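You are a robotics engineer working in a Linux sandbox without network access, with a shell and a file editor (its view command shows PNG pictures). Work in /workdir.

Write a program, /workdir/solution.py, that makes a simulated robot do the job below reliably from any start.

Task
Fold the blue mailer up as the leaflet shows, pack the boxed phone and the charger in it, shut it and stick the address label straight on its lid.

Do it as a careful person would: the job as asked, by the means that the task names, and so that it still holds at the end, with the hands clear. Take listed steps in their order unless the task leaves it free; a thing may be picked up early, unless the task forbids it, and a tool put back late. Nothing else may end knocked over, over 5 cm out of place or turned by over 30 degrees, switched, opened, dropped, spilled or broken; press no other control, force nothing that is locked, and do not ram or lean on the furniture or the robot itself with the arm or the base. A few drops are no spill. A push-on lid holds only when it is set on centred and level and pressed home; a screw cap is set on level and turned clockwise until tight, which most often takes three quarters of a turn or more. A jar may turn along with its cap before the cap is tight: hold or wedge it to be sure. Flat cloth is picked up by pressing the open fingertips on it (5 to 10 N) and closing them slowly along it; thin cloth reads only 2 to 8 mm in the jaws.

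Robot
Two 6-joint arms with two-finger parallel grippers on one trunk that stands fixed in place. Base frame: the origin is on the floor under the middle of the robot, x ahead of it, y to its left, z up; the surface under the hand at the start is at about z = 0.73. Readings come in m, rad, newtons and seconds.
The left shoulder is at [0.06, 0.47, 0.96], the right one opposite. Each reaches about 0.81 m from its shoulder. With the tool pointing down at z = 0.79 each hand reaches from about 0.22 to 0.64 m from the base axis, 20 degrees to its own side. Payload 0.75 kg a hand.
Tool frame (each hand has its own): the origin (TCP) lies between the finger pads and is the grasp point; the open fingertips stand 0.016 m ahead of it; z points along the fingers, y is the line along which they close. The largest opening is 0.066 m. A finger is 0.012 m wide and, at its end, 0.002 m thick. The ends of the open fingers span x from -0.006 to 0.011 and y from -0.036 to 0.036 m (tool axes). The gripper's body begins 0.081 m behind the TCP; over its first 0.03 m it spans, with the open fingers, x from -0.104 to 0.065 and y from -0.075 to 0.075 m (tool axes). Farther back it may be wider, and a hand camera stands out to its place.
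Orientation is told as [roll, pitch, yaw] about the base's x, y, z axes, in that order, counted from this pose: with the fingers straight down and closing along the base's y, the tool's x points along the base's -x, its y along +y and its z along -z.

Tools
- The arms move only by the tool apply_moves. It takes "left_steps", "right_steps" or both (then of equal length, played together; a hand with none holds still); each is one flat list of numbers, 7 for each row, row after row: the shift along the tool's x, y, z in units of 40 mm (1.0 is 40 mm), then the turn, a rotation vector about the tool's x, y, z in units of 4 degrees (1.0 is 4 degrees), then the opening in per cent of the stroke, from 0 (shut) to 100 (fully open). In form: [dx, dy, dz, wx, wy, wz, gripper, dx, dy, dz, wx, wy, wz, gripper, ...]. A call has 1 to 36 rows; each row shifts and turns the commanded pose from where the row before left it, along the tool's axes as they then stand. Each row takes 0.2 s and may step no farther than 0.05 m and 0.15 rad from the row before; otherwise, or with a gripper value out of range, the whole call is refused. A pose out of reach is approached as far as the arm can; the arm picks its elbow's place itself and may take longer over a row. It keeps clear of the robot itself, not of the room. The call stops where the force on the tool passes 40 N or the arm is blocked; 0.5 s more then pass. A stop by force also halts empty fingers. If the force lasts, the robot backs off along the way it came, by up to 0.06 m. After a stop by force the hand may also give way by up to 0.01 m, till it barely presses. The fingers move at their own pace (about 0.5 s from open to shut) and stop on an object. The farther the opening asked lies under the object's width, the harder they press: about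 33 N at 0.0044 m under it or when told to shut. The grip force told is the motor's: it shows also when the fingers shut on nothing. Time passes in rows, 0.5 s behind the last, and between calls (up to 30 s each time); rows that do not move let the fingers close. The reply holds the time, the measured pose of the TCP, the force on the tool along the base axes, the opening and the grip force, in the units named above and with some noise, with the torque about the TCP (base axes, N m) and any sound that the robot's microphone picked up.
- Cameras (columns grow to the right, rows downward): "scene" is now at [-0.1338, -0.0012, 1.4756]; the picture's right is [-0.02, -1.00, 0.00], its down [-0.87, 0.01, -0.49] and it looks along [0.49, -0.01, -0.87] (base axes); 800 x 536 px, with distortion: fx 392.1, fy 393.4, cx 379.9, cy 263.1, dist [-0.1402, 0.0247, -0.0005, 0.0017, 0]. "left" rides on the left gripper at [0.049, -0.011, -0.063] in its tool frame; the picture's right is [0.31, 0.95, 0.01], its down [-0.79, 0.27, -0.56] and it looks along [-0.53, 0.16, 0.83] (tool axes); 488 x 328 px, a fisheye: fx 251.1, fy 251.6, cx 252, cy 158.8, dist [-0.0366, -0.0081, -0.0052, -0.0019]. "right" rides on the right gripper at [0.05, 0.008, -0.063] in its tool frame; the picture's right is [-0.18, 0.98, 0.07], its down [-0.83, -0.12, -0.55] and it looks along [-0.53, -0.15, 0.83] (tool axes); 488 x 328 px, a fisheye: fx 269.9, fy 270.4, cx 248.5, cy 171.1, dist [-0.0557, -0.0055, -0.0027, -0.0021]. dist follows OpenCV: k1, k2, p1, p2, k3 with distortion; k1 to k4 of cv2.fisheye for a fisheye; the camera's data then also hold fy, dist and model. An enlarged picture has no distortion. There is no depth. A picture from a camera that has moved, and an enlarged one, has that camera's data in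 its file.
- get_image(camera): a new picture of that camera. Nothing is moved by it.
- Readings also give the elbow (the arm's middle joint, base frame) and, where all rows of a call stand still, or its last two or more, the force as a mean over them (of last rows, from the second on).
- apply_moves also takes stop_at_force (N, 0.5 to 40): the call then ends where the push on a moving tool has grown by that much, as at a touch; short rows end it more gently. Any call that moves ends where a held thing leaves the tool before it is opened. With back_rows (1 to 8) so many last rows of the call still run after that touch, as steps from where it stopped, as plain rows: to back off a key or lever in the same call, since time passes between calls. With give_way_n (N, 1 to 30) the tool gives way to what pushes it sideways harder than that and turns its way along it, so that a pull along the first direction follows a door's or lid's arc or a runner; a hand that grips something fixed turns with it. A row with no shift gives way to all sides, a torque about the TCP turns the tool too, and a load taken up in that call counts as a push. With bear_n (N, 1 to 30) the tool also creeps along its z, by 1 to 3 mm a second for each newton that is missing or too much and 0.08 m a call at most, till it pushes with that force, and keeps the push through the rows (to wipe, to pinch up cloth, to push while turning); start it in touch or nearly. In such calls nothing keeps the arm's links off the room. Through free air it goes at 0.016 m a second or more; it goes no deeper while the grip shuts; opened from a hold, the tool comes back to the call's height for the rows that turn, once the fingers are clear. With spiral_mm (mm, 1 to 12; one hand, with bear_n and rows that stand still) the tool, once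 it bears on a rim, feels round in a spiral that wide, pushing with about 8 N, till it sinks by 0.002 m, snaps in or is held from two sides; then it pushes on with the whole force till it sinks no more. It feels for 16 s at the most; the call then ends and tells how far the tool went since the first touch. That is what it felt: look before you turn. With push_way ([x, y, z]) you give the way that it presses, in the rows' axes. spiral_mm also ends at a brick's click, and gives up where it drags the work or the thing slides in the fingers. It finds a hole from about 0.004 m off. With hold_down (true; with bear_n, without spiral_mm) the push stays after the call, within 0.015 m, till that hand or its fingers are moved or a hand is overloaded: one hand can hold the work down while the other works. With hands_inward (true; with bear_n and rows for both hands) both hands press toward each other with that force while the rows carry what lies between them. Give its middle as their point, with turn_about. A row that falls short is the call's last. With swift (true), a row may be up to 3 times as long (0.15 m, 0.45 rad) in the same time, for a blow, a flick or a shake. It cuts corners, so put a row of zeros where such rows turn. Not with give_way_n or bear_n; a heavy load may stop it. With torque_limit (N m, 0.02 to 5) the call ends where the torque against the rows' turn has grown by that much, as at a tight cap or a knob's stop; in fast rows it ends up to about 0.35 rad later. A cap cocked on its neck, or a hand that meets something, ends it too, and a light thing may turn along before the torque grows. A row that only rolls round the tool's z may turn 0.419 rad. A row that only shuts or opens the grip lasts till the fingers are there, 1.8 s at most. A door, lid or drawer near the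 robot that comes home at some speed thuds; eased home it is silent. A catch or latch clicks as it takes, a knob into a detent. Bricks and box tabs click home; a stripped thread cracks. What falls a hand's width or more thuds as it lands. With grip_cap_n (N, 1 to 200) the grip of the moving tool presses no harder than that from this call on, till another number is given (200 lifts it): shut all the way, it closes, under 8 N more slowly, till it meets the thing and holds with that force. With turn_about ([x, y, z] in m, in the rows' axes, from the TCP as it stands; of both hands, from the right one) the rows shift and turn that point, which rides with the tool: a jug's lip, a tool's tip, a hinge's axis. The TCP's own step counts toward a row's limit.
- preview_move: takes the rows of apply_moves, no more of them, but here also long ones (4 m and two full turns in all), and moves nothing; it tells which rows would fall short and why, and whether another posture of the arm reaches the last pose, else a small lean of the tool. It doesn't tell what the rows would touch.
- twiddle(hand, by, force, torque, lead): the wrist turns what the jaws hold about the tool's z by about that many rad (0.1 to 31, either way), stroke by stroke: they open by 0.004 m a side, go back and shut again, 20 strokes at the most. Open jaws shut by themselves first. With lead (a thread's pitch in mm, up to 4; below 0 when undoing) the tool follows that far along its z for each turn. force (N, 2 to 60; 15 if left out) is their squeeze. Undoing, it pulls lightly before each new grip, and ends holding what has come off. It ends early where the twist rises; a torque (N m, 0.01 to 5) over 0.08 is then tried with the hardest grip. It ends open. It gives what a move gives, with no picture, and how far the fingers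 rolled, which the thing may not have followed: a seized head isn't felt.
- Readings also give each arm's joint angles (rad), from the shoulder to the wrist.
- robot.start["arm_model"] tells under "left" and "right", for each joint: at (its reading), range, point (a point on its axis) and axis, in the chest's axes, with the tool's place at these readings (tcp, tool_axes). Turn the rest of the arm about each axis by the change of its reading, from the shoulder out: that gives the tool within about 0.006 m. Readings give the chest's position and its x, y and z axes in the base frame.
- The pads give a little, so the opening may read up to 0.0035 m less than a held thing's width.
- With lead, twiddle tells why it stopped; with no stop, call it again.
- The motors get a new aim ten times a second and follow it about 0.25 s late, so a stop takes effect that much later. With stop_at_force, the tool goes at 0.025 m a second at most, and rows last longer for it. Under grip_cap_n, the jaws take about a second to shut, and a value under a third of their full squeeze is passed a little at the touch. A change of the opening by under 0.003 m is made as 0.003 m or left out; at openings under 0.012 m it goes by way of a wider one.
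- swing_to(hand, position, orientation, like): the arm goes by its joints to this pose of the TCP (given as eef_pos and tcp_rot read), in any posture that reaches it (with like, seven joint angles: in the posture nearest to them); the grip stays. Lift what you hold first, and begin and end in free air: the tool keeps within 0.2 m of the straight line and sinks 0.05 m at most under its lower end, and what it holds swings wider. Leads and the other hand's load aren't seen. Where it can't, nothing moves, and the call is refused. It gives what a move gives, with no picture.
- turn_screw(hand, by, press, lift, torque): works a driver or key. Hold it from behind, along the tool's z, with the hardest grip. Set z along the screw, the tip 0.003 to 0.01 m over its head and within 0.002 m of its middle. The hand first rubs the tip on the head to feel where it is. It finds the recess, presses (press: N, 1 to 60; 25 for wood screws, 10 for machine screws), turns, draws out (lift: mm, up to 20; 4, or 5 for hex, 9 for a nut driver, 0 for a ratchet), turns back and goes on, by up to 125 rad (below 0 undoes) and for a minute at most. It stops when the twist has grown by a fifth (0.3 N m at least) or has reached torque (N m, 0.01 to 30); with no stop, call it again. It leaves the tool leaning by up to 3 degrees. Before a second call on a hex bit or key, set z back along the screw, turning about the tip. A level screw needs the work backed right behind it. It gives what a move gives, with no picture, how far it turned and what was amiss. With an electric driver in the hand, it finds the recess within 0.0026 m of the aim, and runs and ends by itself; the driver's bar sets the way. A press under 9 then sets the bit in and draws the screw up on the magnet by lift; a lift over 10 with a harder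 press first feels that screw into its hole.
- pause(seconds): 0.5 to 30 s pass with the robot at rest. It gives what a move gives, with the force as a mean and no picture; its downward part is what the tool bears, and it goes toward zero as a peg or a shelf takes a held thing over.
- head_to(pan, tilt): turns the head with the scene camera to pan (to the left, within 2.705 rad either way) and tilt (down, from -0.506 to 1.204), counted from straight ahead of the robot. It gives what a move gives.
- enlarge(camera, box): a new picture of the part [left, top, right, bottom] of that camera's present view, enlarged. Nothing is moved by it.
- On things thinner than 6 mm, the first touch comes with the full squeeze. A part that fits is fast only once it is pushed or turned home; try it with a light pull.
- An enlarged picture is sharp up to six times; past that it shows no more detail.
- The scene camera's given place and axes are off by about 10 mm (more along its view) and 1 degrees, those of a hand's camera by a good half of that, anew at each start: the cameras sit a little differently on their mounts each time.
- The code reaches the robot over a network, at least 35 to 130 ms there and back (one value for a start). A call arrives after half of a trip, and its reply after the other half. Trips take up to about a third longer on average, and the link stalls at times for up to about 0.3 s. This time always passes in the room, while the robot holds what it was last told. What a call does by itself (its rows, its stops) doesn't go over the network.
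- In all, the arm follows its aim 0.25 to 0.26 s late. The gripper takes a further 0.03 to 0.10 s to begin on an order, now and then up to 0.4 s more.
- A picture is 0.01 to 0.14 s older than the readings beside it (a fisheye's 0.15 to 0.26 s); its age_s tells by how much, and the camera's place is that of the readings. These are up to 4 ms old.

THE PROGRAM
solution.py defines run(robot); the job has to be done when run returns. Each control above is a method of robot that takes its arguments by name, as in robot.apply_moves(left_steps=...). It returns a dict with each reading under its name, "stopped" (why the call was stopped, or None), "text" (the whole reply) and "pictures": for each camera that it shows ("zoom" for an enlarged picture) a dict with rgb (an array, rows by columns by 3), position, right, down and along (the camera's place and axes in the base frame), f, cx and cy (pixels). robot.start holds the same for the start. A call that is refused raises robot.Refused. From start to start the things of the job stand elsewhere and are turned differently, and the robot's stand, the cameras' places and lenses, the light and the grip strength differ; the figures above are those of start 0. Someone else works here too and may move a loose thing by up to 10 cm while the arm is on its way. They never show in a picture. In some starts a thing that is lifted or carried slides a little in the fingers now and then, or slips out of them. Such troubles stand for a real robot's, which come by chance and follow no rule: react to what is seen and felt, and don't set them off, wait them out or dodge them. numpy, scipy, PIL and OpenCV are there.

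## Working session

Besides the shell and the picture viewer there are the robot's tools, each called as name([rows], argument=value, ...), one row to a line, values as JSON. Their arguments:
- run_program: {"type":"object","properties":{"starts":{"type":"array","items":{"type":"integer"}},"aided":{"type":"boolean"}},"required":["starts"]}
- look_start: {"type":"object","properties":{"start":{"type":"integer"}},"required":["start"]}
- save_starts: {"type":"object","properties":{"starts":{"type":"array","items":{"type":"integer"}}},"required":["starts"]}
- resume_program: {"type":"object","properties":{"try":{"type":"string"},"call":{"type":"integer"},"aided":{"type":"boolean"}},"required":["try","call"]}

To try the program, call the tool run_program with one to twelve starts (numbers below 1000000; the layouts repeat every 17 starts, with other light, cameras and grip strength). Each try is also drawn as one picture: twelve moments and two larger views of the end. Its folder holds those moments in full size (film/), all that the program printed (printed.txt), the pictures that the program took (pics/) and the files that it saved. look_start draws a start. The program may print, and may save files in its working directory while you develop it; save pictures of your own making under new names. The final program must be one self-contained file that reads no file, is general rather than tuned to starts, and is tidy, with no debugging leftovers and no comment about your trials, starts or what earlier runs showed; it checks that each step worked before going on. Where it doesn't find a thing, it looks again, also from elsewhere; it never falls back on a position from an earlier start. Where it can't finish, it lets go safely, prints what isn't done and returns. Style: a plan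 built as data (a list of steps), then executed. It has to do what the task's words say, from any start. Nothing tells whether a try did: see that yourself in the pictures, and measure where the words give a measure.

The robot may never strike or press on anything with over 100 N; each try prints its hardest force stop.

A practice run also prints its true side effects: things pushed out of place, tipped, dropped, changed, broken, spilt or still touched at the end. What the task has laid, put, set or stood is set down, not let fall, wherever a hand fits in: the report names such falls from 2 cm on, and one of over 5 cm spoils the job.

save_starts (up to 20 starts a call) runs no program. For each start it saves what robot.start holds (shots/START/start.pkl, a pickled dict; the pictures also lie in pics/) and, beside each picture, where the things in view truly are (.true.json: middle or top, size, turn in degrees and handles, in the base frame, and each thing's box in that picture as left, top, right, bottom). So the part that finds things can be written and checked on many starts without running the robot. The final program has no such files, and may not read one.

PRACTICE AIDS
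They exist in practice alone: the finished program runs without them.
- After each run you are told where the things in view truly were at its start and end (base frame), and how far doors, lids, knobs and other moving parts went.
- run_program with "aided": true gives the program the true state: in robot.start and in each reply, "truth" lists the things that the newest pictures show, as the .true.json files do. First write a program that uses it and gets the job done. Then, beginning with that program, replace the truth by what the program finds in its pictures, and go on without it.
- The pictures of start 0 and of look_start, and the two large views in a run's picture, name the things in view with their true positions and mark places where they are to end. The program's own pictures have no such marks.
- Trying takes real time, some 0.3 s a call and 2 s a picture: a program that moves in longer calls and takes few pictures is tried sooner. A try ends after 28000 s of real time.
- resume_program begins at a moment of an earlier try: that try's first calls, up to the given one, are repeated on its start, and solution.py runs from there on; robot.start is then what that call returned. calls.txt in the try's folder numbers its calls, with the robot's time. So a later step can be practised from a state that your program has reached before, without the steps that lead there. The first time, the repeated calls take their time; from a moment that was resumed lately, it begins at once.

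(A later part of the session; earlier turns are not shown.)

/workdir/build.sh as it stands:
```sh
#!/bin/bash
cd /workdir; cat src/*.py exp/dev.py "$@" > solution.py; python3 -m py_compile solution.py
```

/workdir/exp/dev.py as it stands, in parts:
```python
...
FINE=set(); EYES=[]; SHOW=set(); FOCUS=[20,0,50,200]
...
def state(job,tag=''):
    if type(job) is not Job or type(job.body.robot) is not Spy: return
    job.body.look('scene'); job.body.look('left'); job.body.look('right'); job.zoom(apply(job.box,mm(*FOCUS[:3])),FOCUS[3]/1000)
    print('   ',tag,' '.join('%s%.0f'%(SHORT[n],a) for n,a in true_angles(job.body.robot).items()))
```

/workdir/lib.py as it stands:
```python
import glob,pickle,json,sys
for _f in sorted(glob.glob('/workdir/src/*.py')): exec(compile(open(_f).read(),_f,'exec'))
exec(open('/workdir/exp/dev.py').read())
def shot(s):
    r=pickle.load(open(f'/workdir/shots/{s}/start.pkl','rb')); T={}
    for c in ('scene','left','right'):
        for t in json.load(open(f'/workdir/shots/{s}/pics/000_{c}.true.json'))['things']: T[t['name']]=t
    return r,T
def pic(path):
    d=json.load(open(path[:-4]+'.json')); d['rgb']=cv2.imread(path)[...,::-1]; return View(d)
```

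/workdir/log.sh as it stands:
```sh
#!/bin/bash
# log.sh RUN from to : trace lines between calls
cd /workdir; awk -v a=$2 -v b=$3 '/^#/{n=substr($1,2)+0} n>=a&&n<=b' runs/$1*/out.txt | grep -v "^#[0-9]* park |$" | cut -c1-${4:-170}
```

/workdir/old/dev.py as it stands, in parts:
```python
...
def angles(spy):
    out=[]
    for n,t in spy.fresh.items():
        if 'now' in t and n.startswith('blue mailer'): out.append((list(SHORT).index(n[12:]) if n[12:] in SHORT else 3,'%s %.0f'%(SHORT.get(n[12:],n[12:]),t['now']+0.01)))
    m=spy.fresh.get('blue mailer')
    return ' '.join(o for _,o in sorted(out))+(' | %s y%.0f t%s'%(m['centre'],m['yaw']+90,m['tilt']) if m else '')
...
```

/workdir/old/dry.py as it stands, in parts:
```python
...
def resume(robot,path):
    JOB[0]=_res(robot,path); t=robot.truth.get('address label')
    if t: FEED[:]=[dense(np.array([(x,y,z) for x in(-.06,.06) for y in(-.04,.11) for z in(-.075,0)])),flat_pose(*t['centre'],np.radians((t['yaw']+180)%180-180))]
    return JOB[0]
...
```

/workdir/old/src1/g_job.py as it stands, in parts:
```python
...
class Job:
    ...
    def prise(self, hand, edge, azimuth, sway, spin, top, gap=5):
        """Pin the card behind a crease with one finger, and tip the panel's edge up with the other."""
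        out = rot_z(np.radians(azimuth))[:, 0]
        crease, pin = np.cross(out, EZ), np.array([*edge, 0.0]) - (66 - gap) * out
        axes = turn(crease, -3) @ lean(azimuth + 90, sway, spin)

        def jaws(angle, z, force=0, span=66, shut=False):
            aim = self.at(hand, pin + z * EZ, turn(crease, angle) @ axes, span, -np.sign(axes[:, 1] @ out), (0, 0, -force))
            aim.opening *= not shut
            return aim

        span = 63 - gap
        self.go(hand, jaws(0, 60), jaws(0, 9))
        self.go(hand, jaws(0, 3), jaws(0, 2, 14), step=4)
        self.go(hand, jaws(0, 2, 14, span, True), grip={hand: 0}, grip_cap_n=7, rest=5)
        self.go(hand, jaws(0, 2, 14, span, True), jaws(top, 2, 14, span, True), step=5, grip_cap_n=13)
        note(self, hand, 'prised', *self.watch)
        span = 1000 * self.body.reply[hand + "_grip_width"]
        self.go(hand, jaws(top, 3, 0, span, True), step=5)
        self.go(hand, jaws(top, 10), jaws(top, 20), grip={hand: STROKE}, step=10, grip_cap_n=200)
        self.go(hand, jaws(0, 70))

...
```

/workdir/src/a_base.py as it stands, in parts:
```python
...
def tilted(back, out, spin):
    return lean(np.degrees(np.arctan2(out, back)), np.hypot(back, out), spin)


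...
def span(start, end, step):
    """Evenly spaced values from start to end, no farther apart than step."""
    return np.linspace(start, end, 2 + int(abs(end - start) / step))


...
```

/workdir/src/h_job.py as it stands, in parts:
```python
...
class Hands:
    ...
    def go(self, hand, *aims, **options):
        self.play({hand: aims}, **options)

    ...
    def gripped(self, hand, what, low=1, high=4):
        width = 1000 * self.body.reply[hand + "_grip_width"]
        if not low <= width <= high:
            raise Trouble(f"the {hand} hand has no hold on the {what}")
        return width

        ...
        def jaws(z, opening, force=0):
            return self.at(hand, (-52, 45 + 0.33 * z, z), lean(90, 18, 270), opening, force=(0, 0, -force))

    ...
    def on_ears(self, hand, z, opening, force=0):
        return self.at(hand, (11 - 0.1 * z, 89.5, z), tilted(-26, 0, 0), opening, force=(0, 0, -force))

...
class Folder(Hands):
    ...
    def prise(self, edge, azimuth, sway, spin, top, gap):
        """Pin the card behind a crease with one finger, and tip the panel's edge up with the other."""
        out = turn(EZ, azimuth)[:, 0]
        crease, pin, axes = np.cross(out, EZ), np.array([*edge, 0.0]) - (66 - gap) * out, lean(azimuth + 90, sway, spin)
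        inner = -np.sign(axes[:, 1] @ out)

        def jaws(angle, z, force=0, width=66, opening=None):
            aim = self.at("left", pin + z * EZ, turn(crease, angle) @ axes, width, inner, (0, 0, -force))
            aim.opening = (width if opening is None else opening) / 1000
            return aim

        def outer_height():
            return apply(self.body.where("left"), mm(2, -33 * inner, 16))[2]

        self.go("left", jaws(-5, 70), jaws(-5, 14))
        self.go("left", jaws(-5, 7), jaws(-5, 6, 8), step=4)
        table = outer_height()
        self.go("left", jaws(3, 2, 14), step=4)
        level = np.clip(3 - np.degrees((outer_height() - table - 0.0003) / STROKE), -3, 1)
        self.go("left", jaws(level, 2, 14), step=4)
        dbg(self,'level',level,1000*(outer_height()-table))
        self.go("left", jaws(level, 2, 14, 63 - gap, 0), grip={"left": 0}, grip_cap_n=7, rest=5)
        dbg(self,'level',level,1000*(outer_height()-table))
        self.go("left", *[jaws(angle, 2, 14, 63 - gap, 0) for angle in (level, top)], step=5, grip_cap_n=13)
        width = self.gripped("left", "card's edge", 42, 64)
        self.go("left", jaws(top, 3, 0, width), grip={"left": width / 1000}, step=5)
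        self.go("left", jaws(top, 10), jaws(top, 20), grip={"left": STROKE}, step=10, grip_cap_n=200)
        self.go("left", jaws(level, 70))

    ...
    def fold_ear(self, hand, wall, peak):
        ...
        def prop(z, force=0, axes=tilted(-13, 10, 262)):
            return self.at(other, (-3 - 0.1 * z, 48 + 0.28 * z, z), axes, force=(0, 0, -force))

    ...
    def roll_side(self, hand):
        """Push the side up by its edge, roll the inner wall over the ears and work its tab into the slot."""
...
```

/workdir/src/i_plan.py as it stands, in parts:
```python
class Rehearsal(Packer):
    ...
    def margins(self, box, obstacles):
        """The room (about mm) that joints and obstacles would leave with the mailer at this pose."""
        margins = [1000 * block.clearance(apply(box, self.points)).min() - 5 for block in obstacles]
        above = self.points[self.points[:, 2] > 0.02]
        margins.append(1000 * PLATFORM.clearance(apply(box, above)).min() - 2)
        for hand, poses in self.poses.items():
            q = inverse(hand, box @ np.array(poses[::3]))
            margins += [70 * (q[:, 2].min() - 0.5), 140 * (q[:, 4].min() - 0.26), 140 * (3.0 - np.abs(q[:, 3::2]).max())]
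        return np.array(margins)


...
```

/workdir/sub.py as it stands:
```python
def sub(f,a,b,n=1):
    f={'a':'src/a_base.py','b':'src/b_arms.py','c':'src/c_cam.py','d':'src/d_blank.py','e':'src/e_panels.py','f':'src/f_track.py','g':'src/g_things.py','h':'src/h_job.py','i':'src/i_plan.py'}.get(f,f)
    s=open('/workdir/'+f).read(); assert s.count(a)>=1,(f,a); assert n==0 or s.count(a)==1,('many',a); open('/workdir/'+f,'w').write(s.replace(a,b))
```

View /workdir/runs/059_start8/film.png

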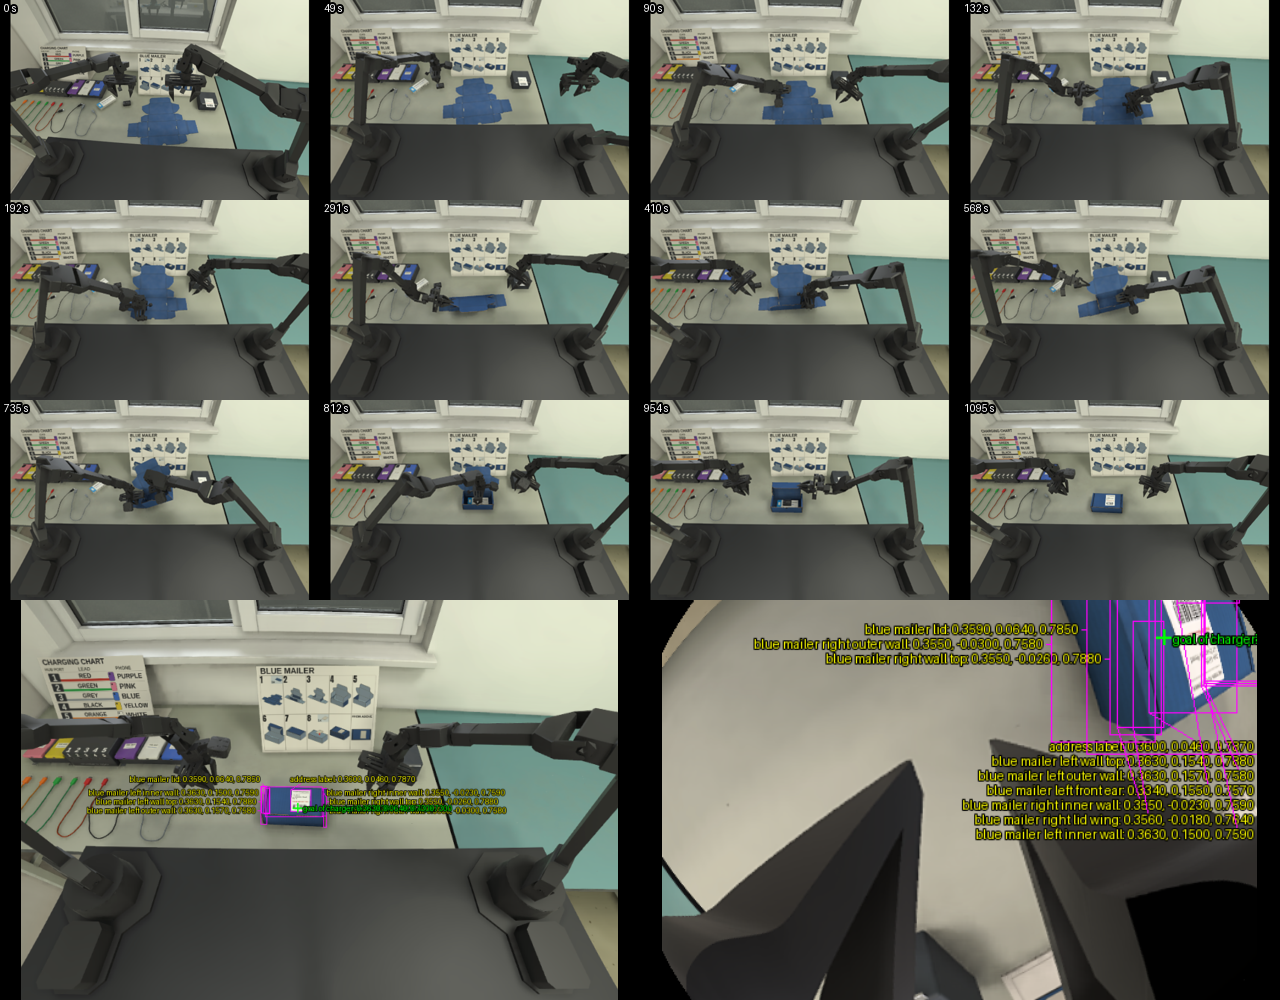

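```bash
cd /workdir && cp -r src old/src_059; ./log.sh 059_start5 63 92; for s in 8 13 14; do echo == $s; grep -vE "^#" runs/059_start$s/out.txt | grep -v "^  File\|^    [a-z~]" | cut -c1-150; done
```

```text
#63 see {} 
#65 prise_wing L[120 139 101] e[0 -1 1] F[-4 5 1] g64.8 |
#66 prise L[166 70 15] e[0 0 1] F[-3 3 2] g64.8 |
#67 prise L[167 69 10] e[1 -2 4] F[-3 2 16] g65.2 |
#68 prise L[166 69 5] e[0 -2 3] F[-4 3 16] g64.8 |
#69 prise L[166 69 5] e[0 -2 3] F[-2 -1 16] g64.4 |
    level 0.47552966188175816 1.471524991845219
#70 prise L[165 65 5] e[-1 -6 3] F[0 -3 14] g42.1 | box(307 42 732 y-3 t0)
    level 0.47552966188175816 0.4487803840312887
#71 prise L[161 68 -4] e[-5 -3 -6] F[-3 2 10] g9.4 | box(306 54 732 y-2 t0)
lift the edge of a wing: the left hand has no hold on the card's edge
#72 release L[164 95 15] e[0 -2 1] F[-1 2 -3] g23.0 |
#73 release L[129 72 68] e[-1 0 0] F[3 -3 -3] g23.0 |
#75 see {'left wing': None} 
STEP 1 raise the back wall call 75 t 126
#76 hold_down R[-11 -56 8] e[-1 -1 -1] F[0 0 1] g0.0 |
#77 hold_down R[-10 -55 4] e[0 0 2] F[-1 0 22] g0.0 |
#79 raise_back L[176 142 10] e[0 0 1] F[-5 1 4] g34.9 |
#80 raise_back L[179 123 5] e[3 3 2] F[-4 4 4] g34.9 | box(308 54 732 y-2 t0)
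#81 raise_back L[176 101 20] e[0 -2 1] F[0 0 1] g0.0 |
raise the back wall: the left hand has no hold on the wing
#82 release L[174 102 20] e[0 -1 0] F[1 -1 1] g14.0 |
#83 release L[174 158 64] e[0 0 0] F[5 -2 -4] g14.0 |
#84 release R[-8 -53 6] e[1 4 5] F[0 1 -3] g14.0 |
#85 release R[-10 -75 68] e[0 0 -1] F[1 5 -2] g14.0 |
#88 see {'back': np.float64(0.0)} 
#89 hold_down R[-11 -56 8] e[-1 -1 -1] F[0 0 2] g0.0 |
#90 hold_down R[-11 -56 4] e[-1 -1 2] F[3 5 26] g0.0 |
#92 raise_back L[176 142 8] e[0 0 -1] F[-5 2 2] g34.9 |
== 8
CAL call 36 [338.3   1.6 727.6] 6.728504192473144 {'name': 'blue mailer', 'centre': [0.338, 0.002, 0.728], 'size': [0.186, 0.103, 0.003], 'yaw': -83.0
STEP 0 lift the edge of a wing call 47 t 62
STEP 1 raise the back wall call 67 t 104
STEP 2 lift the edge of the front wall call 84 t 163
STEP 3 fold the front wall up call 103 t 207
STEP 4 fold the back wall up call 115 t 249
STEP 5 fold the left back ear in call 133 t 327
STEP 6 fold the right back ear in call 145 t 369
STEP 7 fold the left front ear in call 156 t 405
STEP 8 fold the right front ear in call 167 t 437
STEP 9 bend the lid back call 178 t 470
bend the lid back: the right hand has no hold on the ears
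STEP 10 crease the right side wall call 220 t 584
STEP 11 roll and lock the right side wall call 250 t 672
   TEXT 257 heard: click
     F86 B87 lfe90 lbe89 lo1 lt0 li-0 rfe89 rbe89 ro90 rt82 ri99
     F88 B87 lfe90 lbe89 lo1 lt0 li-0 rfe89 rbe89 ro90 rt87 ri94
STEP 12 crease the left side wall call 270 t 704
STEP 13 roll and lock the left side wall call 286 t 744
   TEXT 293 heard: click
     F89 B88 lfe89 lbe89 lo90 lt83 li98 rfe89 rbe89 ro90 rt86 ri94
     F89 B89 lfe89 lbe89 lo90 lt89 li91 rfe89 rbe89 ro90 rt86 ri94
STEP 14 pack the boxed phone call 306 t 776
STEP 15 pack the charger call 328 t 816
STEP 16 fold the tuck flap call 345 t 843
STEP 17 fold the right wing call 359 t 894
STEP 18 fold the left wing call 369 t 922
STEP 19 shut the lid call 381 t 954
STEP 20 stick the address label on call 408 t 1023
END 21 call 438 t 1094
== 13
CAL call 36 [327. -89. 721.] -6.560465449777314 {'name': 'blue mailer', 'centre': [0.332, -0.087, 0.721], 'size': [0.186, 0.103, 0.003], 'yaw': -96.0,
STEP 0 lift the edge of a wing call 56 t 87
lift the edge of a wing: the left hand can't reach [0.5 0.1 0.7] [ 1.   1.2  0.7 -0.7  1.4 -2. ]
STEP 1 raise the back wall call 75 t 130
STEP 2 lift the edge of the front wall call 92 t 189
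lift the edge of the front wall: the left hand has no hold on the card's edge
lift the edge of the front wall: the left hand has no hold on the card's edge
lift the edge of the front wall: the left hand has no hold on the card's edge
   STOP 153 stopped in row 2 (left hand): the force on the tool passed its limit at 40 N (the readings are from after the stop); the commanded pose is
lift the edge of the front wall: stopped in row 2 (left hand): the force on the tool passed its limit at 40 N (the readings are from after the stop)
STEP 3 fold the front wall up call 159 t 339
STEP 4 fold the back wall up call 178 t 404
STEP 5 fold the left back ear in call 196 t 481
STEP 6 fold the right back ear in call 208 t 524
STEP 7 fold the left front ear in call 219 t 559
STEP 8 fold the right front ear in call 230 t 592
STEP 9 bend the lid back call 241 t 625
STEP 10 crease the right side wall call 268 t 701
STEP 11 roll and lock the right side wall call 298 t 789
   TEXT 305 heard: click
     F87 B88 lfe89 lbe90 lo1 lt0 li-0 rfe89 rbe89 ro90 rt80 ri100
     F88 B88 lfe89 lbe90 lo1 lt0 li-0 rfe89 rbe89 ro90 rt82 ri98
STEP 12 crease the left side wall call 318 t 822
STEP 13 roll and lock the left side wall call 334 t 863
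   TEXT 341 heard: click
     F89 B88 lfe89 lbe89 lo90 lt80 li101 rfe89 rbe89 ro90 rt83 ri98
     F89 B88 lfe89 lbe89 lo90 lt82 li98 rfe89 rbe89 ro90 rt83 ri98
STEP 14 pack the boxed phone call 354 t 895
pack the boxed phone: the left hand has no hold on the boxed phone
   TEXT 386 heard: thud
   TEXT 390 heard: thud
pack the boxed phone: the left hand has no hold on the boxed phone
pack the boxed phone: the left hand has no hold on the boxed phone
Traceback (most recent call last):
<run_path>.Trouble: it didn't work in four tries
== 14
CAL call 36 [358.4  64.1 734.2] -34.98529572742985 {'name': 'blue mailer', 'centre': [0.358, 0.063, 0.735], 'size': [0.186, 0.103, 0.003], 'yaw': -126
STEP 0 lift the edge of a wing call 47 t 72
STEP 1 raise the back wall call 67 t 119
STEP 2 lift the edge of the front wall call 84 t 180
lift the edge of the front wall: the left hand has no hold on the card's edge
STEP 3 fold the front wall up call 113 t 248
STEP 4 fold the back wall up call 125 t 292
STEP 5 fold the left back ear in call 143 t 371
STEP 6 fold the right back ear in call 155 t 414
STEP 7 fold the left front ear in call 166 t 451
STEP 8 fold the right front ear in call 177 t 485
STEP 9 bend the lid back call 188 t 519
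STEP 10 crease the right side wall call 215 t 597
STEP 11 roll and lock the right side wall call 246 t 690
   STOP 250 stopped in row 19 (right hand): the force on the tool passed its limit at 48 N (the readings are from after the stop); the commanded pose 
roll and lock the right side wall: stopped in row 19 (right hand): the force on the tool passed its limit at 48 N (the readings are from after the sto
   STOP 274 stopped in row 20 (right hand): the force on the tool passed its limit at 42 N (the readings are from after the stop); the commanded pose 
roll and lock the right side wall: stopped in row 20 (right hand): the force on the tool passed its limit at 42 N (the readings are from after the sto
   STOP 298 stopped in row 21 (right hand): the force on the tool passed its limit at 44 N (the readings are from after the stop); the commanded pose 
roll and lock the right side wall: stopped in row 21 (right hand): the force on the tool passed its limit at 44 N (the readings are from after the sto
   STOP 331 stopped in row 20 (right hand): the force on the tool passed its limit at 47 N (the readings are from after the stop); the commanded pose 
roll and lock the right side wall: stopped in row 20 (right hand): the force on the tool passed its limit at 47 N (the readings are from after the sto
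Traceback (most recent call last):
<run_path>.Trouble: it didn't work in four tries
```

```bash
cd /workdir && for s in 8 13 14; do echo == $s; grep -E "prise |level|see \{'(left wing|front)'|lift the" runs/059_start$s/out.txt | grep -v " 70\] \| 71\] \| 69\] \| 1[2-9]\] e\| 20\] e" | cut -c1-125 | head -44; done
```

```text
== 8
STEP 0 lift the edge of a wing call 47 t 62
#58 prise L[166 69 7] e[0 -1 1] F[2 -3 15] g64.8 |
#59 prise L[165 70 4] e[-1 -1 2] F[-5 4 17] g64.8 |
#60 prise L[165 69 4] e[-1 -1 2] F[-4 -1 16] g64.4 |
    level -1.3442248931610177 0.5118489044497743
#61 prise L[165 72 4] e[-1 1 2] F[-8 9 20] g59.4 |
    level -1.3442248931610177 1.176223806957255
#62 prise L[165 72 4] e[-1 1 2] F[-7 9 20] g53.6 | lw31
#63 prise L[168 69 9] e[2 -2 6] F[0 1 -2] g54.4 | lw10 box(313 -2 728 y2 t0)
#67 see {'left wing': None} 
STEP 2 lift the edge of the front wall call 84 t 163
#94 prise L[-49 42 5] e[-2 2 -1] F[1 2 13] g64.1 |
#95 prise L[-49 42 2] e[-1 2 0] F[-6 9 18] g64.1 |
#96 prise L[-49 42 2] e[-1 2 0] F[-1 1 16] g64.1 |
    level -2.419810085730167 0.5346424345651357
#97 prise L[-50 42 2] e[-3 2 0] F[-6 6 16] g58.7 |
    level -2.419810085730167 0.6343724885490287
#98 prise L[-50 42 2] e[-2 2 0] F[-8 8 20] g55.4 | F37
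#99 prise L[-47 40 7] e[1 0 4] F[1 0 -2] g54.4 | F13 B51 ro2 box(376 28 732 y1 t2)
#103 see {'front': 12} 
#115 see {'front': 85} 
#381 see {'left wing': 91} 
== 13
STEP 0 lift the edge of a wing call 56 t 87
#67 prise L[165 68 9] e[-1 -2 3] F[-3 3 16] g64.6 |
#68 prise L[164 68 6] e[-2 -3 4] F[-5 6 20] g64.6 |
#69 prise L[164 68 6] e[-2 -3 4] F[-2 1 16] g64.3 |
    level -1.3558342434945052 0.5101677985730468
#70 prise L[164 69 6] e[-2 -1 4] F[-6 7 20] g57.8 |
    level -1.3558342434945052 0.5211935999764883
#71 prise L[165 72 5] e[-1 2 3] F[-7 9 19] g47.6 | lw27
#71 prise L[165 77 7] e[-1 6 4] F[-7 9 19] g47.6 |
lift the edge of a wing: the left hand can't reach [0.5 0.1 0.7] [ 1.   1.2  0.7 -0.7  1.4 -2. ]
#75 see {'left wing': None} 
STEP 2 lift the edge of the front wall call 92 t 189
#102 prise L[-48 38 9] e[-1 -2 3] F[2 3 14] g63.6 |
#103 prise L[-48 39 4] e[-1 -1 2] F[-2 5 17] g64.3 |
#104 prise L[-48 39 4] e[-1 -1 2] F[1 -4 13] g63.9 |
    level 0.1100217101820471 0.7604669187518676
#105 prise L[-46 40 4] e[2 0 2] F[3 1 14] g43.9 | box(373 -45 721 y4 t0)
    level 0.1100217101820471 0.4128048979291643
#106 prise L[-49 46 -12] e[-2 6 -14] F[-4 5 6] g0.0 | box(361 -42 722 y5 t0)
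lift the edge of the front wall: the left hand has no hold on the card's edge
#110 see {'front': np.float64(0.0)} 
#120 prise L[-49 38 9] e[-2 -2 3] F[1 0 11] g64.3 |
#121 prise L[-49 38 4] e[-2 -2 2] F[-2 6 17] g64.3 |
#122 prise L[-49 39 4] e[-1 -1 2] F[0 0 15] g63.9 |
    level -0.21387513273869319 0.605906762079389
#123 prise L[-47 39 4] e[1 -1 2] F[1 1 14] g44.5 |
    level -0.21387513273869319 0.686886787436225
#124 prise L[-51 46 -12] e[-4 6 -14] F[-4 6 4] g0.0 | box(363 -38 721 y7 t0)
lift the edge of the front wall: the left hand has no hold on the card's edge
#128 see {'front': np.float64(0.0)} 
#138 prise L[-50 40 7] e[-2 0 1] F[1 5 12] g64.9 |
#139 prise L[-50 40 4] e[-2 0 2] F[-3 8 18] g64.6 |
#140 prise L[-50 41 4] e[-2 1 2] F[0 0 14] g64.9 |
    level -2.3937048277662836 0.7154124827138952
#141 prise L[-53 40 4] e[-5 0 2] F[-5 8 17] g63.9 |
    level -2.3937048277662836 0.4992002566450715
#142 prise L[-47 41 -2] e[1 1 -4] F[-2 2 9] g33.7 | F4 box(376 -38 721 y7 t0)
lift the edge of the front wall: the left hand has no hold on the card's edge
#146 see {'front': 3} 
#148 prise L[-50 40 7] e[-3 0 1] F[2 -1 10] g63.9 |
#149 prise L[-50 40 4] e[-2 0 2] F[-3 9 18] g63.6 |
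#150 prise L[-51 40 4] e[-3 0 2] F[-1 1 15] g65.6 |
    level -2.109060209942922 0.7961611897392418
#151 prise L[-53 40 4] e[-5 0 2] F[-4 7 15] g63.2 |
== 14
STEP 0 lift the edge of a wing call 47 t 72
#58 prise L[165 70 6] e[-1 0 0] F[-2 1 13] g64.8 |
#59 prise L[165 70 3] e[-1 -1 1] F[-7 7 20] g64.4 |
#60 prise L[166 70 4] e[0 -1 2] F[-3 0 16] g64.4 |
    level -1.574614675905286 1.28874789031308
#61 prise L[166 73 3] e[0 3 1] F[-9 9 22] g63.6 |
    level -1.574614675905286 1.500854988224276
#62 prise L[167 74 3] e[1 4 1] F[-10 9 21] g54.8 | lw32
#63 prise L[170 70 8] e[4 -1 5] F[2 -3 -2] g54.8 | lw10 box(318 30 735 y-5 t0)
#65 prise L[167 71 68] e[1 1 -2] F[5 -5 -3] g66.0 |
#67 see {'left wing': 10} 
STEP 2 lift the edge of the front wall call 84 t 180
#94 prise L[-47 41 5] e[0 1 -1] F[-1 5 18] g64.8 |
#95 prise L[-47 42 2] e[0 2 0] F[-4 8 20] g64.0 |
#96 prise L[-47 42 2] e[0 2 0] F[-1 3 18] g64.0 |
    level -1.6411957346489956 0.9817096491882005
#97 prise L[-50 42 2] e[-3 2 0] F[-5 9 19] g62.8 |
    level -1.6411957346489956 0.9380466521968778
#98 prise L[-47 45 -9] e[1 5 -11] F[0 0 7] g16.4 | F7 box(376 -8 735 y6 t0)
lift the edge of the front wall: the left hand has no hold on the card's edge
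#102 see {'front': 6} 
#104 prise L[-49 41 5] e[-2 1 -1] F[0 3 16] g64.4 |
#105 prise L[-49 41 2] e[-1 1 0] F[-5 9 20] g64.4 |
#106 prise L[-48 41 2] e[-1 1 0] F[-2 0 16] g64.4 |
    level -1.9766281018828433 0.41960286314224327
#107 prise L[-51 41 2] e[-3 1 0] F[-5 7 17] g61.2 |
    level -1.9766281018828433 0.4133574777336335
#108 prise L[-52 40 2] e[-4 0 0] F[-8 8 19] g55.2 | F43
#109 prise L[-45 38 7] e[2 -2 4] F[-2 1 -2] g54.4 | F16 ro2 box(382 -7 739 y8 t2)
#113 see {'front': 16} 
#125 see {'front': 78} 
```

```bash
cd /workdir && ./ed <<'EOF'
s=open('src/h_job.py').read()
a=s.index('        def outer_height():'); b=s.index('        width = self.gripped("left", "card')
s=s[:a]+'''        self.go("left", jaws(-3, 70), jaws(-3, 11))
        self.go("left", jaws(-3, 4), jaws(-3, 2, 14), step=4)
        self.go("left", *[jaws(angle, 2, 14, 57, 54) for angle in (-3, -3, *span(-3, 1, 0.3))], grip={"left": 0.054},
                grip_cap_n=9)
        self.go("left", *[jaws(angle, 2, 14, 58, 0) for angle in (1, top)], grip={"left": 0}, step=5, grip_cap_n=13)
'''+s[b:]
open('src/h_job.py','w').write(s)
sub('h','jaws(level, 70))','jaws(0, 70))')
sub('i','''            margins += [70 * (q[:, 2].min() - 0.5), 140 * (q[:, 4].min() - 0.26), 140 * (3.0 - np.abs(q[:, 3::2]).max())]''',
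'''            margins += [140 * (1.17 - q[:, 1].max()), 70 * (q[:, 2].min() - 0.5), 140 * (q[:, 4].min() - 0.26),
                        140 * (3.0 - np.abs(q[:, 3::2]).max())]''')
EOF
./log.sh 059_start8 133 220 150
```

```text
#133 see {'back': 82} 
STEP 5 fold the left back ear in call 133 t 327
#135 fold_back_ear R[-3 -50 10] e[1 1 1] F[-3 -4 1] g0.0 |
#136 fold_back_ear R[-4 -50 0] e[-1 -1 -2] F[3 1 18] g0.0 |
#137 fold_back_ear R[-3 -50 1] e[1 -1 -1] F[-3 -3 20] g0.0 | B76
#138 fold_ear L[81 127 30] e[0 0 0] F[-4 3 2] g60.5 |
#139 fold_ear L[61 59 40] e[4 3 1] F[-4 5 2] g0.0 | B60 L-0 lbe162 lw34
#141 fold_ear L[18 110 90] e[1 0 -1] F[3 -5 -3] g9.0 | B62 lbe95
#143 fold_back_ear R[-13 -71 80] e[-2 -1 0] F[3 4 -2] g0.0 |
#145 see {'left back ear': None} 
STEP 6 fold the right back ear in call 145 t 369
#146 fold_back_ear L[-5 50 11] e[-1 -1 2] F[-3 5 3] g0.0 |
#147 fold_back_ear L[-5 51 2] e[-1 2 0] F[3 -4 19] g0.0 |
#148 fold_back_ear L[-3 50 3] e[0 2 1] F[-5 5 20] g0.0 |
#149 fold_ear R[85 -128 26] e[1 -2 0] F[-3 -3 2] g60.5 |
#150 fold_ear R[63 -59 38] e[3 -3 0] F[-5 -5 2] g0.0 | B57 rbe164
#152 fold_ear R[22 -112 94] e[0 -1 1] F[3 4 -3] g9.4 | B62 rbe97
#153 park | lw25
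#154 fold_back_ear L[-10 71 81] e[1 1 1] F[3 -5 -3] g0.0 |
#156 see {'right back ear': None} 
STEP 7 fold the left front ear in call 156 t 405
#157 hold_front R[-52 -52 23] e[0 0 1] F[-3 -3 2] g25.2 |
#158 hold_front R[-50 -51 23] e[2 2 1] F[2 3 16] g1.8 | F89 box(386 37 728 y5 t0)
#159 fold_ear L[-72 126 38] e[0 0 0] F[-2 3 2] g0.0 |
#160 fold_ear L[-35 58 40] e[-3 -2 2] F[-2 6 3] g0.0 | lfe170
#162 fold_ear L[-22 114 81] e[1 0 0] F[3 -4 -2] g0.0 | lfe100
#164 release R[-51 -53 23] e[1 1 2] F[0 1 -2] g19.8 | F85
#165 release R[-52 -76 88] e[0 0 0] F[4 4 -2] g19.8 |
#167 see {'left front ear': 100} 
STEP 8 fold the right front ear in call 167 t 437
#168 hold_front L[-52 51 22] e[0 -1 0] F[-2 3 3] g24.8 | lfe98
#169 hold_front L[-52 50 22] e[0 -3 0] F[1 -3 14] g1.8 | F90 B64 box(384 36 728 y5 t0)
#170 fold_ear R[-74 -127 38] e[-1 -1 0] F[-3 -3 2] g0.0 |
#171 fold_ear R[-35 -58 38] e[-3 1 0] F[-3 -6 3] g0.0 | rfe166
#173 fold_ear R[-23 -114 83] e[0 0 1] F[4 4 -2] g0.0 | rfe98
#175 release L[-51 51 23] e[1 -3 2] F[0 0 -4] g19.8 | F85
#176 release L[-51 77 87] e[1 1 -1] F[2 -5 -4] g19.8 |
#178 see {'right front ear': 98} 
STEP 9 bend the lid back call 178 t 470
#179 hold_front L[-51 51 23] e[1 -2 1] F[-3 4 2] g25.6 |
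#180 hold_front L[-52 49 23] e[0 -3 1] F[3 -6 16] g1.8 | F90
#181 move_mailer L[-59 45 23] e[3 0 1] F[4 1 23] g1.8 | box(382 38 728 y12 t0)
#182 release L[-51 50 24] e[1 -4 3] F[0 1 -3] g23.8 | F85 B66 box(380 37 728 y13 t0)
#183 release L[-52 76 89] e[0 1 1] F[2 -5 -2] g23.8 |
#185 see {} 
#187 clamp_ears R[10 -91 11] e[0 -2 1] F[-3 -2 2] g41.0 |
#188 clamp_ears R[8 -93 2] e[-2 -3 -2] F[-4 -4 14] g13.0 | rfe94
#190 pinch_wing L[103 150 151] e[0 0 1] F[0 -1 2] g42.8 |
#191 pinch_wing L[94 104 120] e[0 -1 1] F[-3 3 2] g42.8 |
#192 pinch_wing L[101 108 117] e[-1 -2 1] F[-5 1 2] g1.8 | lw7
#193 clamp_ears L[61 113 125] e[7 3 -1] F[8 0 -4] g1.8 | B71 L18 lw-0 box(375 37 729 y16 t0)
#194 clamp_ears R[8 -92 3] e[-3 -2 -1] F[-5 -4 17] g0.0 | rfe87 rbe90
bend the lid back: the right hand has no hold on the ears
#195 release L[56 112 124] e[1 1 -1] F[2 -1 -3] g15.8 | L7 lw26
#196 release L[55 168 167] e[0 0 2] F[4 -3 -2] g15.8 | lw22
#197 release R[11 -90 6] e[2 0 3] F[1 2 -3] g14.0 | box(377 37 728 y17 t0)
#198 release R[-21 -90 67] e[1 0 1] F[4 4 -2] g14.0 |
#199 park | L5
#200 see {'lid': 5} 
#202 clamp_ears R[11 -90 11] e[1 0 1] F[-2 -3 1] g41.0 |
#203 clamp_ears R[9 -91 2] e[-1 -2 -2] F[-1 0 19] g13.0 |
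#205 pinch_wing L[84 152 154] e[1 0 0] F[1 0 0] g42.8 |
#206 pinch_wing L[77 106 124] e[2 0 0] F[-3 3 2] g42.8 |
#207 pinch_wing L[84 108 123] e[-1 -2 1] F[-4 0 1] g1.8 | B74 L3 lw0
#208 clamp_ears L[48 109 126] e[0 -1 1] F[4 -7 -6] g1.8 | B89 L6
#209 clamp_ears R[10 -91 2] e[-1 -2 -2] F[-2 -2 12] g1.8 | rbe87
#210 open_lid_wide R[10 -91 2] e[-1 -2 -2] F[2 1 17] g1.8 |
#211 open_lid_wide L[114 108 89] e[1 -1 1] F[-5 2 3] g1.8 | L-70 lw15
#213 open_lid_wide L[90 109 116] e[0 -1 0] F[5 -5 -3] g1.8 | L-36 lw8
#214 release L[90 110 115] e[1 0 1] F[2 -2 -2] g40.0 | lw11
#215 release L[106 169 151] e[0 1 1] F[4 -3 -4] g40.0 |
#216 release R[10 -89 5] e[1 0 2] F[1 0 -3] g19.8 | B78 box(379 39 728 y16 t0)
#217 release R[-22 -91 67] e[0 -1 1] F[4 3 -2] g19.8 |
#220 see {'lid': -36} 
STEP 10 crease the right side wall call 220 t 584
```

```bash
cd /workdir && ./log.sh 059_start14 113 256 150 | awk -F'|' '$2!="" || /see|STEP/'; ./log.sh 059_start13 354 392 150
```

```text
#113 see {'front': 16} 
STEP 3 fold the front wall up call 113 t 248
#119 fold_front L[-21 41 34] e[-3 -1 6] F[-14 13 20] g31.6 | F131 ro0 box(384 -3 735 y6 t0)
#121 fold_front L[-63 42 42] e[1 0 -1] F[-2 6 1] g30.0 | F78
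#125 see {'front': 78} 
STEP 4 fold the back wall up call 125 t 292
#132 pinch_wing L[125 107 101] e[0 -2 -2] F[3 -5 -6] g1.6 | L1 lw15
#133 swing_back L[58 108 124] e[-2 -2 -2] F[6 -8 -6] g1.6 | B85 L5 lw-1
#136 swing_back L[-47 108 74] e[5 -1 3] F[3 -2 -1] g1.6 | B138 L16 lbe-3 lw-17 box(383 0 736 y5 t1)
#138 swing_back L[60 111 123] e[2 1 -2] F[-2 3 5] g1.6 | B82 L5 lbe-1 lw0 box(379 1 736 y5 t0)
#143 see {'back': 81} 
STEP 5 fold the left back ear in call 143 t 371
#147 fold_back_ear R[-6 -52 2] e[-3 -4 0] F[-7 -7 25] g0.0 | B78
#149 fold_ear L[61 60 36] e[4 3 -2] F[-4 5 1] g0.0 | B55 L3 lbe165 lw56
#151 fold_ear L[17 110 89] e[0 0 -2] F[3 -5 -2] g8.0 | B62 lbe97
#153 fold_back_ear R[-12 -71 80] e[-1 0 0] F[4 4 -2] g0.0 | box(380 3 735 y6 t0)
#155 see {'left back ear': 97} 
STEP 6 fold the right back ear in call 155 t 414
#158 fold_back_ear L[-1 50 3] e[2 2 1] F[-3 7 23] g0.0 | lw41
#160 fold_ear R[59 -60 37] e[-1 -4 -1] F[-5 -4 2] g0.0 | B43 rbe145
#162 fold_ear R[19 -110 92] e[-1 0 0] F[3 4 -3] g8.8 | B59 rbe85
#163 park | lw42
#166 see {'right back ear': None} 
STEP 7 fold the left front ear in call 166 t 451
#168 hold_front R[-55 -53 21] e[-3 -1 -1] F[-2 -1 15] g1.6 | F89 B61 box(376 1 735 y5 t0)
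#170 fold_ear L[-36 58 36] e[-4 -2 -2] F[-2 6 1] g0.0 | lfe167
#172 fold_ear L[-23 114 79] e[0 0 -2] F[3 -5 -1] g0.0 | lfe98
#174 release R[-55 -54 21] e[-3 0 0] F[2 1 -2] g20.0 | F78
#175 release R[-53 -76 87] e[-1 0 -1] F[4 4 -2] g20.0 | B62
#177 see {'left front ear': 98} 
STEP 8 fold the right front ear in call 177 t 485
#179 hold_front L[-52 50 21] e[0 -2 -1] F[3 -6 13] g1.6 | F89 lfe96
#181 fold_ear R[-35 -61 38] e[-4 -2 0] F[-1 -5 2] g0.0 | rfe172 box(377 0 735 y3 t0)
#183 fold_ear R[-23 -114 80] e[0 -1 -1] F[3 3 -3] g0.0 | rfe101
#185 release L[-52 52 21] e[0 -2 -1] F[-1 1 -3] g20.0 | F78
#186 release L[-52 76 86] e[0 0 -2] F[3 -5 -2] g20.0 | B64
#188 see {'right front ear': 101} 
STEP 9 bend the lid back call 188 t 519
#190 hold_front L[-52 51 20] e[0 -1 -2] F[2 -4 15] g1.6 | F89 box(376 1 735 y1 t0)
#191 move_mailer L[-65 46 20] e[2 2 -2] F[3 0 20] g1.6 | box(370 3 735 y10 t0)
#192 release L[-51 52 21] e[1 -2 -1] F[0 1 -2] g24.0 | F78
#195 see {} 
#198 clamp_ears R[6 -94 4] e[-4 -4 0] F[-7 -4 19] g12.8 | rfe90 box(369 1 735 y10 t0)
#202 pinch_wing L[98 109 116] e[-1 -1 -1] F[-5 1 1] g1.6 | B67 L1 lw5 box(371 1 735 y9 t0)
#203 clamp_ears L[53 108 124] e[1 -2 -2] F[5 -5 -3] g1.6 | B89 L3 lw-1
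#204 clamp_ears R[7 -92 4] e[-4 -2 0] F[-4 -2 16] g2.0 | rfe84
#206 open_lid_wide L[114 109 87] e[0 0 0] F[-7 2 2] g1.6 | L-70 lw16
#208 open_lid_wide L[91 109 114] e[1 -1 -1] F[7 -4 -2] g1.6 | L-36 lw8
#209 release L[88 110 112] e[-1 -1 -2] F[4 -2 -2] g39.6 | lw17
#211 release R[7 -91 3] e[-2 -2 0] F[0 1 -3] g20.0 | B74 box(374 2 735 y8 t0)
#215 see {'lid': -36} 
STEP 10 crease the right side wall call 215 t 597
#219 hold_front L[-53 50 21] e[-1 -2 -1] F[1 -6 13] g1.6 | F89 B72 box(373 1 735 y6 t0)
#220 move_mailer L[-52 105 21] e[1 -3 -1] F[3 -9 16] g1.6 | box(357 44 735 y-6 t0)
#221 release L[-48 51 23] e[4 -3 2] F[1 -2 -2] g24.0 | F78
#224 see {} 
#231 pinch_wing R[117 -107 105] e[-1 0 0] F[2 1 -4] g2.4 | L-37 rw25
#232 clamp_ears R[87 -110 115] e[-2 0 0] F[5 5 -5] g2.4 | B89 L-34 rw9
#233 clamp_ears L[10 90 4] e[0 1 0] F[-1 0 15] g1.6 | lfe89 lbe89
#241 crease_side L[1 -89 -7] e[1 5 -7] F[-3 7 2] g2.0 | F77 lbe91 ro32 box(355 30 785 y-7 t32)
#242 crease_side L[2 -92 -2] e[2 1 -2] F[3 -4 -2] g1.6 | lfe91 ro6 box(357 44 745 y-7 t6)
#243 let_go R[-22 -165 72] e[0 0 0] F[3 4 -3] g0.0 | ro11
#244 crease_side L[11 90 3] e[0 1 -1] F[-4 0 18] g1.6 | box(357 45 735 y-7 t0)
#246 see {'right outer': None} 
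STEP 11 roll and lock the right side wall call 246 t 690
#250 roll_side R[-18 -62 64] e[-10 20 43] F[-3 -6 3] g24.8 | F81 rfe130 rbe89 ro79 rt89 ri12
#251 release L[8 90 3] e[0 -1 1] F[-1 1 0] g16.0 | B82 rfe122 rbe87
#253 release R[-19 -68 64] e[1 1 1] F[-2 -4 2] g39.2 | F79 B80 rfe108 rt85 ri15 box(357 40 735 y-6 t0)
#254 release R[-37 -73 123] e[-2 -1 -8] F[0 0 -3] g39.2 | B74 rfe101 rbe85 ro42 rt50 ri11 box(354 52 735 y-10 t0)
#354 see {'left outer': None, 'left inner': None} 
STEP 14 pack the boxed phone call 354 t 895
#356 move_mailer R[-21 -77 21] e[1 -4 1] F[3 -2 11] g8.2 | box(376 -9 721 y-1 t0)
#357 see {} 
#358 release R[-9 -89 21] e[0 -2 1] F[-1 0 -2] g20.4 |
#359 release R[-25 -89 88] e[0 -2 0] F[4 5 -2] g20.4 |
#361 pick L[163 266 54] e[1 0 -1] F[1 0 2] g66.0 |
#362 locate boxed phone 
#363 pick L[166 265 18] e[4 -1 13] F[-12 5 19] g65.6 | ph(543 254 729 y178 t1)
#364 pick L[174 271 19] e[12 5 14] F[-6 5 16] g0.0 | ph(546 240 728 y178 t0)
pack the boxed phone: the left hand has no hold on the boxed phone
#365 release L[175 268 19] e[11 1 14] F[-2 2 15] g13.9 | ph(545 242 728 y178 t0)
#366 release L[165 269 74] e[2 3 -1] F[-1 0 -3] g13.9 | ph(542 243 728 y179 t0)
#368 see {} 
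#371 pick L[165 266 53] e[3 1 -2] F[2 -1 2] g63.6 |
#372 locate boxed phone 
#373 pick L[166 254 54] e[1 0 -1] F[0 0 2] g63.6 |
#374 locate boxed phone 
#375 pick L[169 244 15] e[4 -10 10] F[-5 -2 12] g66.0 | ph(544 232 742 y179 t33)
#376 pick L[167 250 5] e[3 -4 0] F[-2 0 4] g54.7 | ph(546 245 740 y176 t27)
#377 pick L[166 251 39] e[1 -3 -1] F[5 -2 -4] g54.7 | ph(544 246 774 y176 t28)
#378 pack L[-2 1 85] e[0 1 -3] F[-5 9 0] g54.7 | ph(379 -4 822 y87 t28)
#381 pack L[-1 -4 23] e[0 1 -5] F[-2 3 -1] g54.7 | ph(380 -9 760 y87 t28)
#382 pack L[0 -6 8] e[1 0 0] F[-6 8 4] g54.7 | box(379 -10 722 y1 t0) ph(380 -10 744 y87 t28)
#383 pack L[0 -6 8] e[1 -1 0] F[1 -2 3] g60.5 | F86 B85 ph(381 -11 738 y88 t14)
#384 pack L[-3 -1 21] e[-2 4 -7] F[-1 0 -5] g62.2 | box(376 -5 735 y1 t1) ph(379 -6 751 y88 t13)
#385 pack L[-4 -4 86] e[0 1 -4] F[-1 1 -4] g62.2 | box(376 -9 800 y1 t1) ph(378 -9 816 y88 t14)
   TEXT 386 heard: thud
#386 park | F89 B89 L-35 box(382 -5 721 y6 t0) ph(362 213 863 y89 t20)
#387 see {} 
#389 park | ph(343 214 861 y95 t20)
   TEXT 390 heard: thud
#390 pick L[188 229 53] e[1 1 -2] F[0 0 3] g66.0 | ph(498 247 728 y152 t0)
#391 locate boxed phone 
#392 pick L[146 238 54] e[2 0 -1] F[2 -1 2] g66.0 |
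```

```bash
cd /workdir && ./log.sh 059_start8 306 440 150 | awk -F'|' '$2!="" || /see|STEP/'
```

```text
#306 see {'left outer': None, 'left inner': 179} 
STEP 14 pack the boxed phone call 306 t 776
#308 move_mailer R[-17 -65 22] e[2 -5 2] F[3 1 13] g8.3 | box(383 -3 728 y0 t0)
#309 see {} 
#310 release R[-11 -86 24] e[2 -2 4] F[0 -1 -2] g20.2 | ri94
#312 park | F89
#317 pick L[138 425 39] e[-1 2 -1] F[-1 0 -4] g55.4 | ph(521 422 770 y-39 t0)
#318 pack L[-1 1 89] e[1 1 1] F[-6 9 0] g55.4 | ph(382 -4 822 y-90 t0)
#321 pack L[-2 2 27] e[-1 1 -1] F[-1 2 0] g55.4 | ph(381 -3 759 y-90 t0)
#322 pack L[0 1 10] e[1 -1 2] F[-1 1 3] g55.4 | ph(382 -4 743 y-90 t1)
#323 pack L[0 1 10] e[1 -1 2] F[-1 0 4] g60.8 | F87 B86 ph(383 -4 738 y-91 t0)
#324 pack L[-1 2 30] e[0 1 2] F[3 -7 -2] g64.1 | F89 B89 box(382 -1 728 y0 t0)
#325 pack L[-2 2 93] e[2 0 3] F[-1 1 -4] g64.1 | L-34
#327 see {} 
STEP 15 pack the charger call 328 t 816
#334 pick L[144 289 40] e[1 2 0] F[0 0 -4] g37.4 | ch(524 286 770 y-76 t0)
#335 pack L[-1 1 91] e[1 1 3] F[-3 4 0] g37.4 | ch(380 -3 822 y-90 t0)
#338 pack L[0 6 47] e[1 3 2] F[-1 2 0] g37.4 | ch(381 1 778 y-89 t0)
#339 pack L[1 5 27] e[2 2 2] F[1 -1 2] g37.4 | ch(382 0 758 y-89 t0)
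#340 pack L[2 5 27] e[3 2 2] F[2 -2 2] g44.6 | ch(382 0 756 y-90 t0)
#344 see {} 
STEP 16 fold the tuck flap call 345 t 843
#348 move_mailer R[-29 -23 21] e[1 -6 1] F[-1 -6 13] g8.3 | box(362 65 728 y0 t0) ph(362 64 738 y-91 t0) ch(362 66 756 y-90 t0)
#350 see {} 
#353 hold_flap L[126 57 172] e[1 0 2] F[-4 2 2] g1.8 | L-32
#354 bend L[53 57 194] e[2 0 1] F[5 -1 2] g1.8 | B91 L-3 T2
#356 bend L[28 58 134] e[-2 1 -1] F[-4 0 7] g1.8 | L-0 T137 lw-12
#358 bend L[21 58 167] e[1 1 -1] F[4 -1 0] g1.8 | L-2 T78 lw-0
#359 see {'flap': 78} 
STEP 17 fold the right wing call 359 t 894
#365 fold_wing R[32 -52 117] e[1 -4 2] F[-4 -4 2] g0.0 | rw154
#367 fold_wing R[8 -124 129] e[0 -2 1] F[2 2 -4] g0.0 | rw89
#369 see {'right wing': 89} 
STEP 18 fold the left wing call 369 t 922
#376 fold_wing L[78 121 117] e[2 0 2] F[1 1 1] g0.0 | box(360 65 728 y-1 t0)
#377 fold_wing L[33 48 117] e[2 1 2] F[-4 3 3] g0.0 | lw157
#379 fold_wing L[8 122 130] e[0 0 3] F[4 0 -4] g0.0 | lw91
#381 see {'left wing': 91} 
STEP 19 shut the lid call 381 t 954
#388 bend L[-48 56 111] e[1 -1 4] F[-2 -1 6] g1.8 | L43 T82 box(356 66 728 y0 t0) ph(357 64 738 y-91 t0) ch(357 66 756 y-90 t0)
#391 release L[-48 56 111] e[0 -1 3] F[-3 1 5] g15.5 | L45
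#393 shut_lid R[12 -4 92] e[-1 0 -1] F[3 3 3] g0.0 | L49
#394 shut_lid L[-70 0 117] e[1 0 2] F[-2 5 0] g0.0 | box(353 65 728 y-2 t0) ph(353 64 738 y-93 t0) ch(354 66 756 y-92 t0)
#395 shut_lid L[-39 -2 83] e[1 -2 3] F[-10 6 5] g0.0 | T125 box(355 64 728 y-2 t0) ph(355 63 738 y-92 t0)
#396 shut_lid L[-43 0 72] e[4 0 3] F[-1 -1 2] g0.0 R[11 -5 87] e[4 -1 5] F[3 -1 6] g0.0 | L57 T117 box(359 64 728 y-3 t0) ph(358 63 738 y-93 t0) ch(35
#397 shut_lid L[-66 60 136] e[-1 0 1] F[0 -1 -3] g0.0 | L61 T106
#398 shut_lid R[3 -5 69] e[1 -1 2] F[2 0 6] g0.0 | L77 T100
#400 press_lid L[-28 46 61] e[1 1 0] F[0 0 5] g0.0 | L89 T91
#408 see {'lid': 89, 'flap': None} 
STEP 20 stick the address label on call 408 t 1023
#416 peel R[132 -380 115] e[-1 -1 0] F[4 0 -3] g0.0 | lab(506 -302 832 y1 t19)
#417 peel R[133 -381 146] e[0 -2 0] F[3 -1 -4] g0.0 | lab(507 -303 862 y1 t19)
#418 lay_label R[-30 -36 105] e[-1 -1 0] F[0 -2 2] g0.0 | lab(360 46 823 y-2 t22)
#421 lay_label L[-1 39 61] e[-2 0 1] F[1 0 6] g40.7 | L91 T89
#422 lay_label R[-30 -37 72] e[-1 -2 -1] F[-1 -3 3] g0.0 | lab(360 47 796 y-3 t11)
#423 lay_label L[1 1 61] e[0 -1 1] F[2 -3 11] g40.7 | lab(360 47 794 y-2 t17)
#425 lay_label R[-37 -61 72] e[1 -1 -1] F[1 3 -4] g10.1 | lab(360 46 787 y-1 t3)
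#437 see {} 
```

```bash
cd /workdir && ./ed <<'EOF'
sub('h','''        self.go(hand, self.on_ears(hand, 9, 13), self.on_ears(hand, 9, 13), self.on_ears(hand, 4, 13, 12), step=4)
''','''        self.go(hand, self.on_ears(hand, 4, 40, 12), step=4)
''')
sub('h','''        self.go(hand, self.on_ears(hand, 4, 0, 12), rest=4)
''','''        self.go(hand, *[self.on_ears(hand, 8, opening) for opening in (40, 20, 8, 8, 8)], self.on_ears(hand, 4, 8, 12), step=4)
        self.go(hand, self.on_ears(hand, 4, 0, 12), rest=3)
''')
sub('h','''        self.angles["back"] = min(70, self.angles["back"] + 3)
        self.go(other, prop(2, 20, tilted(0, 16, 280)), step=6)
        self.fold_ear(hand, "back", 173)''','''        self.angles["back"] = 63
        self.go(other, prop(2, 20, tilted(9, 16, 280)), step=6)
        self.fold_ear(hand, "back", 170)''')
sub('h','"front", 167)','"front", 164)')
EOF
cat > exp/r.py <<'EOF'
def main(robot):
    job=resume(robot,'059_start14/ck_11.pkl'); FINE.add('roll_side'); EYES.append('left'); FOCUS[:]=[0,-80,60,130]; job.roll_side('right'); state(job)
EOF
./build.sh exp/truth.py exp/r.py; python3 dry.py 8 v | sed -n '/fold the front wall/,/left front ear/p'
```

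```text
fold the front wall up 161
  hold_down<fold_front:80 r body 5(rrail/right wing)
  hold_down<fold_front:81 r body 2(rrail/lid)
  let_go<fold_front:47 r fing 1(rf1/back) body 2(rrail/lid)
fold the back wall up 201
  hold_down<fold_back:81 r body 4(rroot2/front)
  let_go<fold_back:47 r body 4(rrail/lid)
fold the left back ear in 278
  fold_back_ear<carry_out:330 r body 3(rrail/lid)
  fold_ear<fold_back_ear:313 l fing -1(lf2/left wing) body -2(lroot2/left wing)
  fold_ear<fold_back_ear:314 l hands 5(lcam/cam) body 6(lroot2/left wing)
fold the right back ear in 321
  fold_back_ear<carry_out:330 l body 0(lroot2/left back ear)
  fold_ear<fold_back_ear:313 r fing -1(rf1/right wing) body -2(rroot1/right wing)
  fold_ear<fold_back_ear:314 r hands 5(rcam/cam) body 6(rroot1/right wing)
  fold_back_ear<carry_out:332 l body 5(lroot2/left back ear)
fold the left front ear in 357
```

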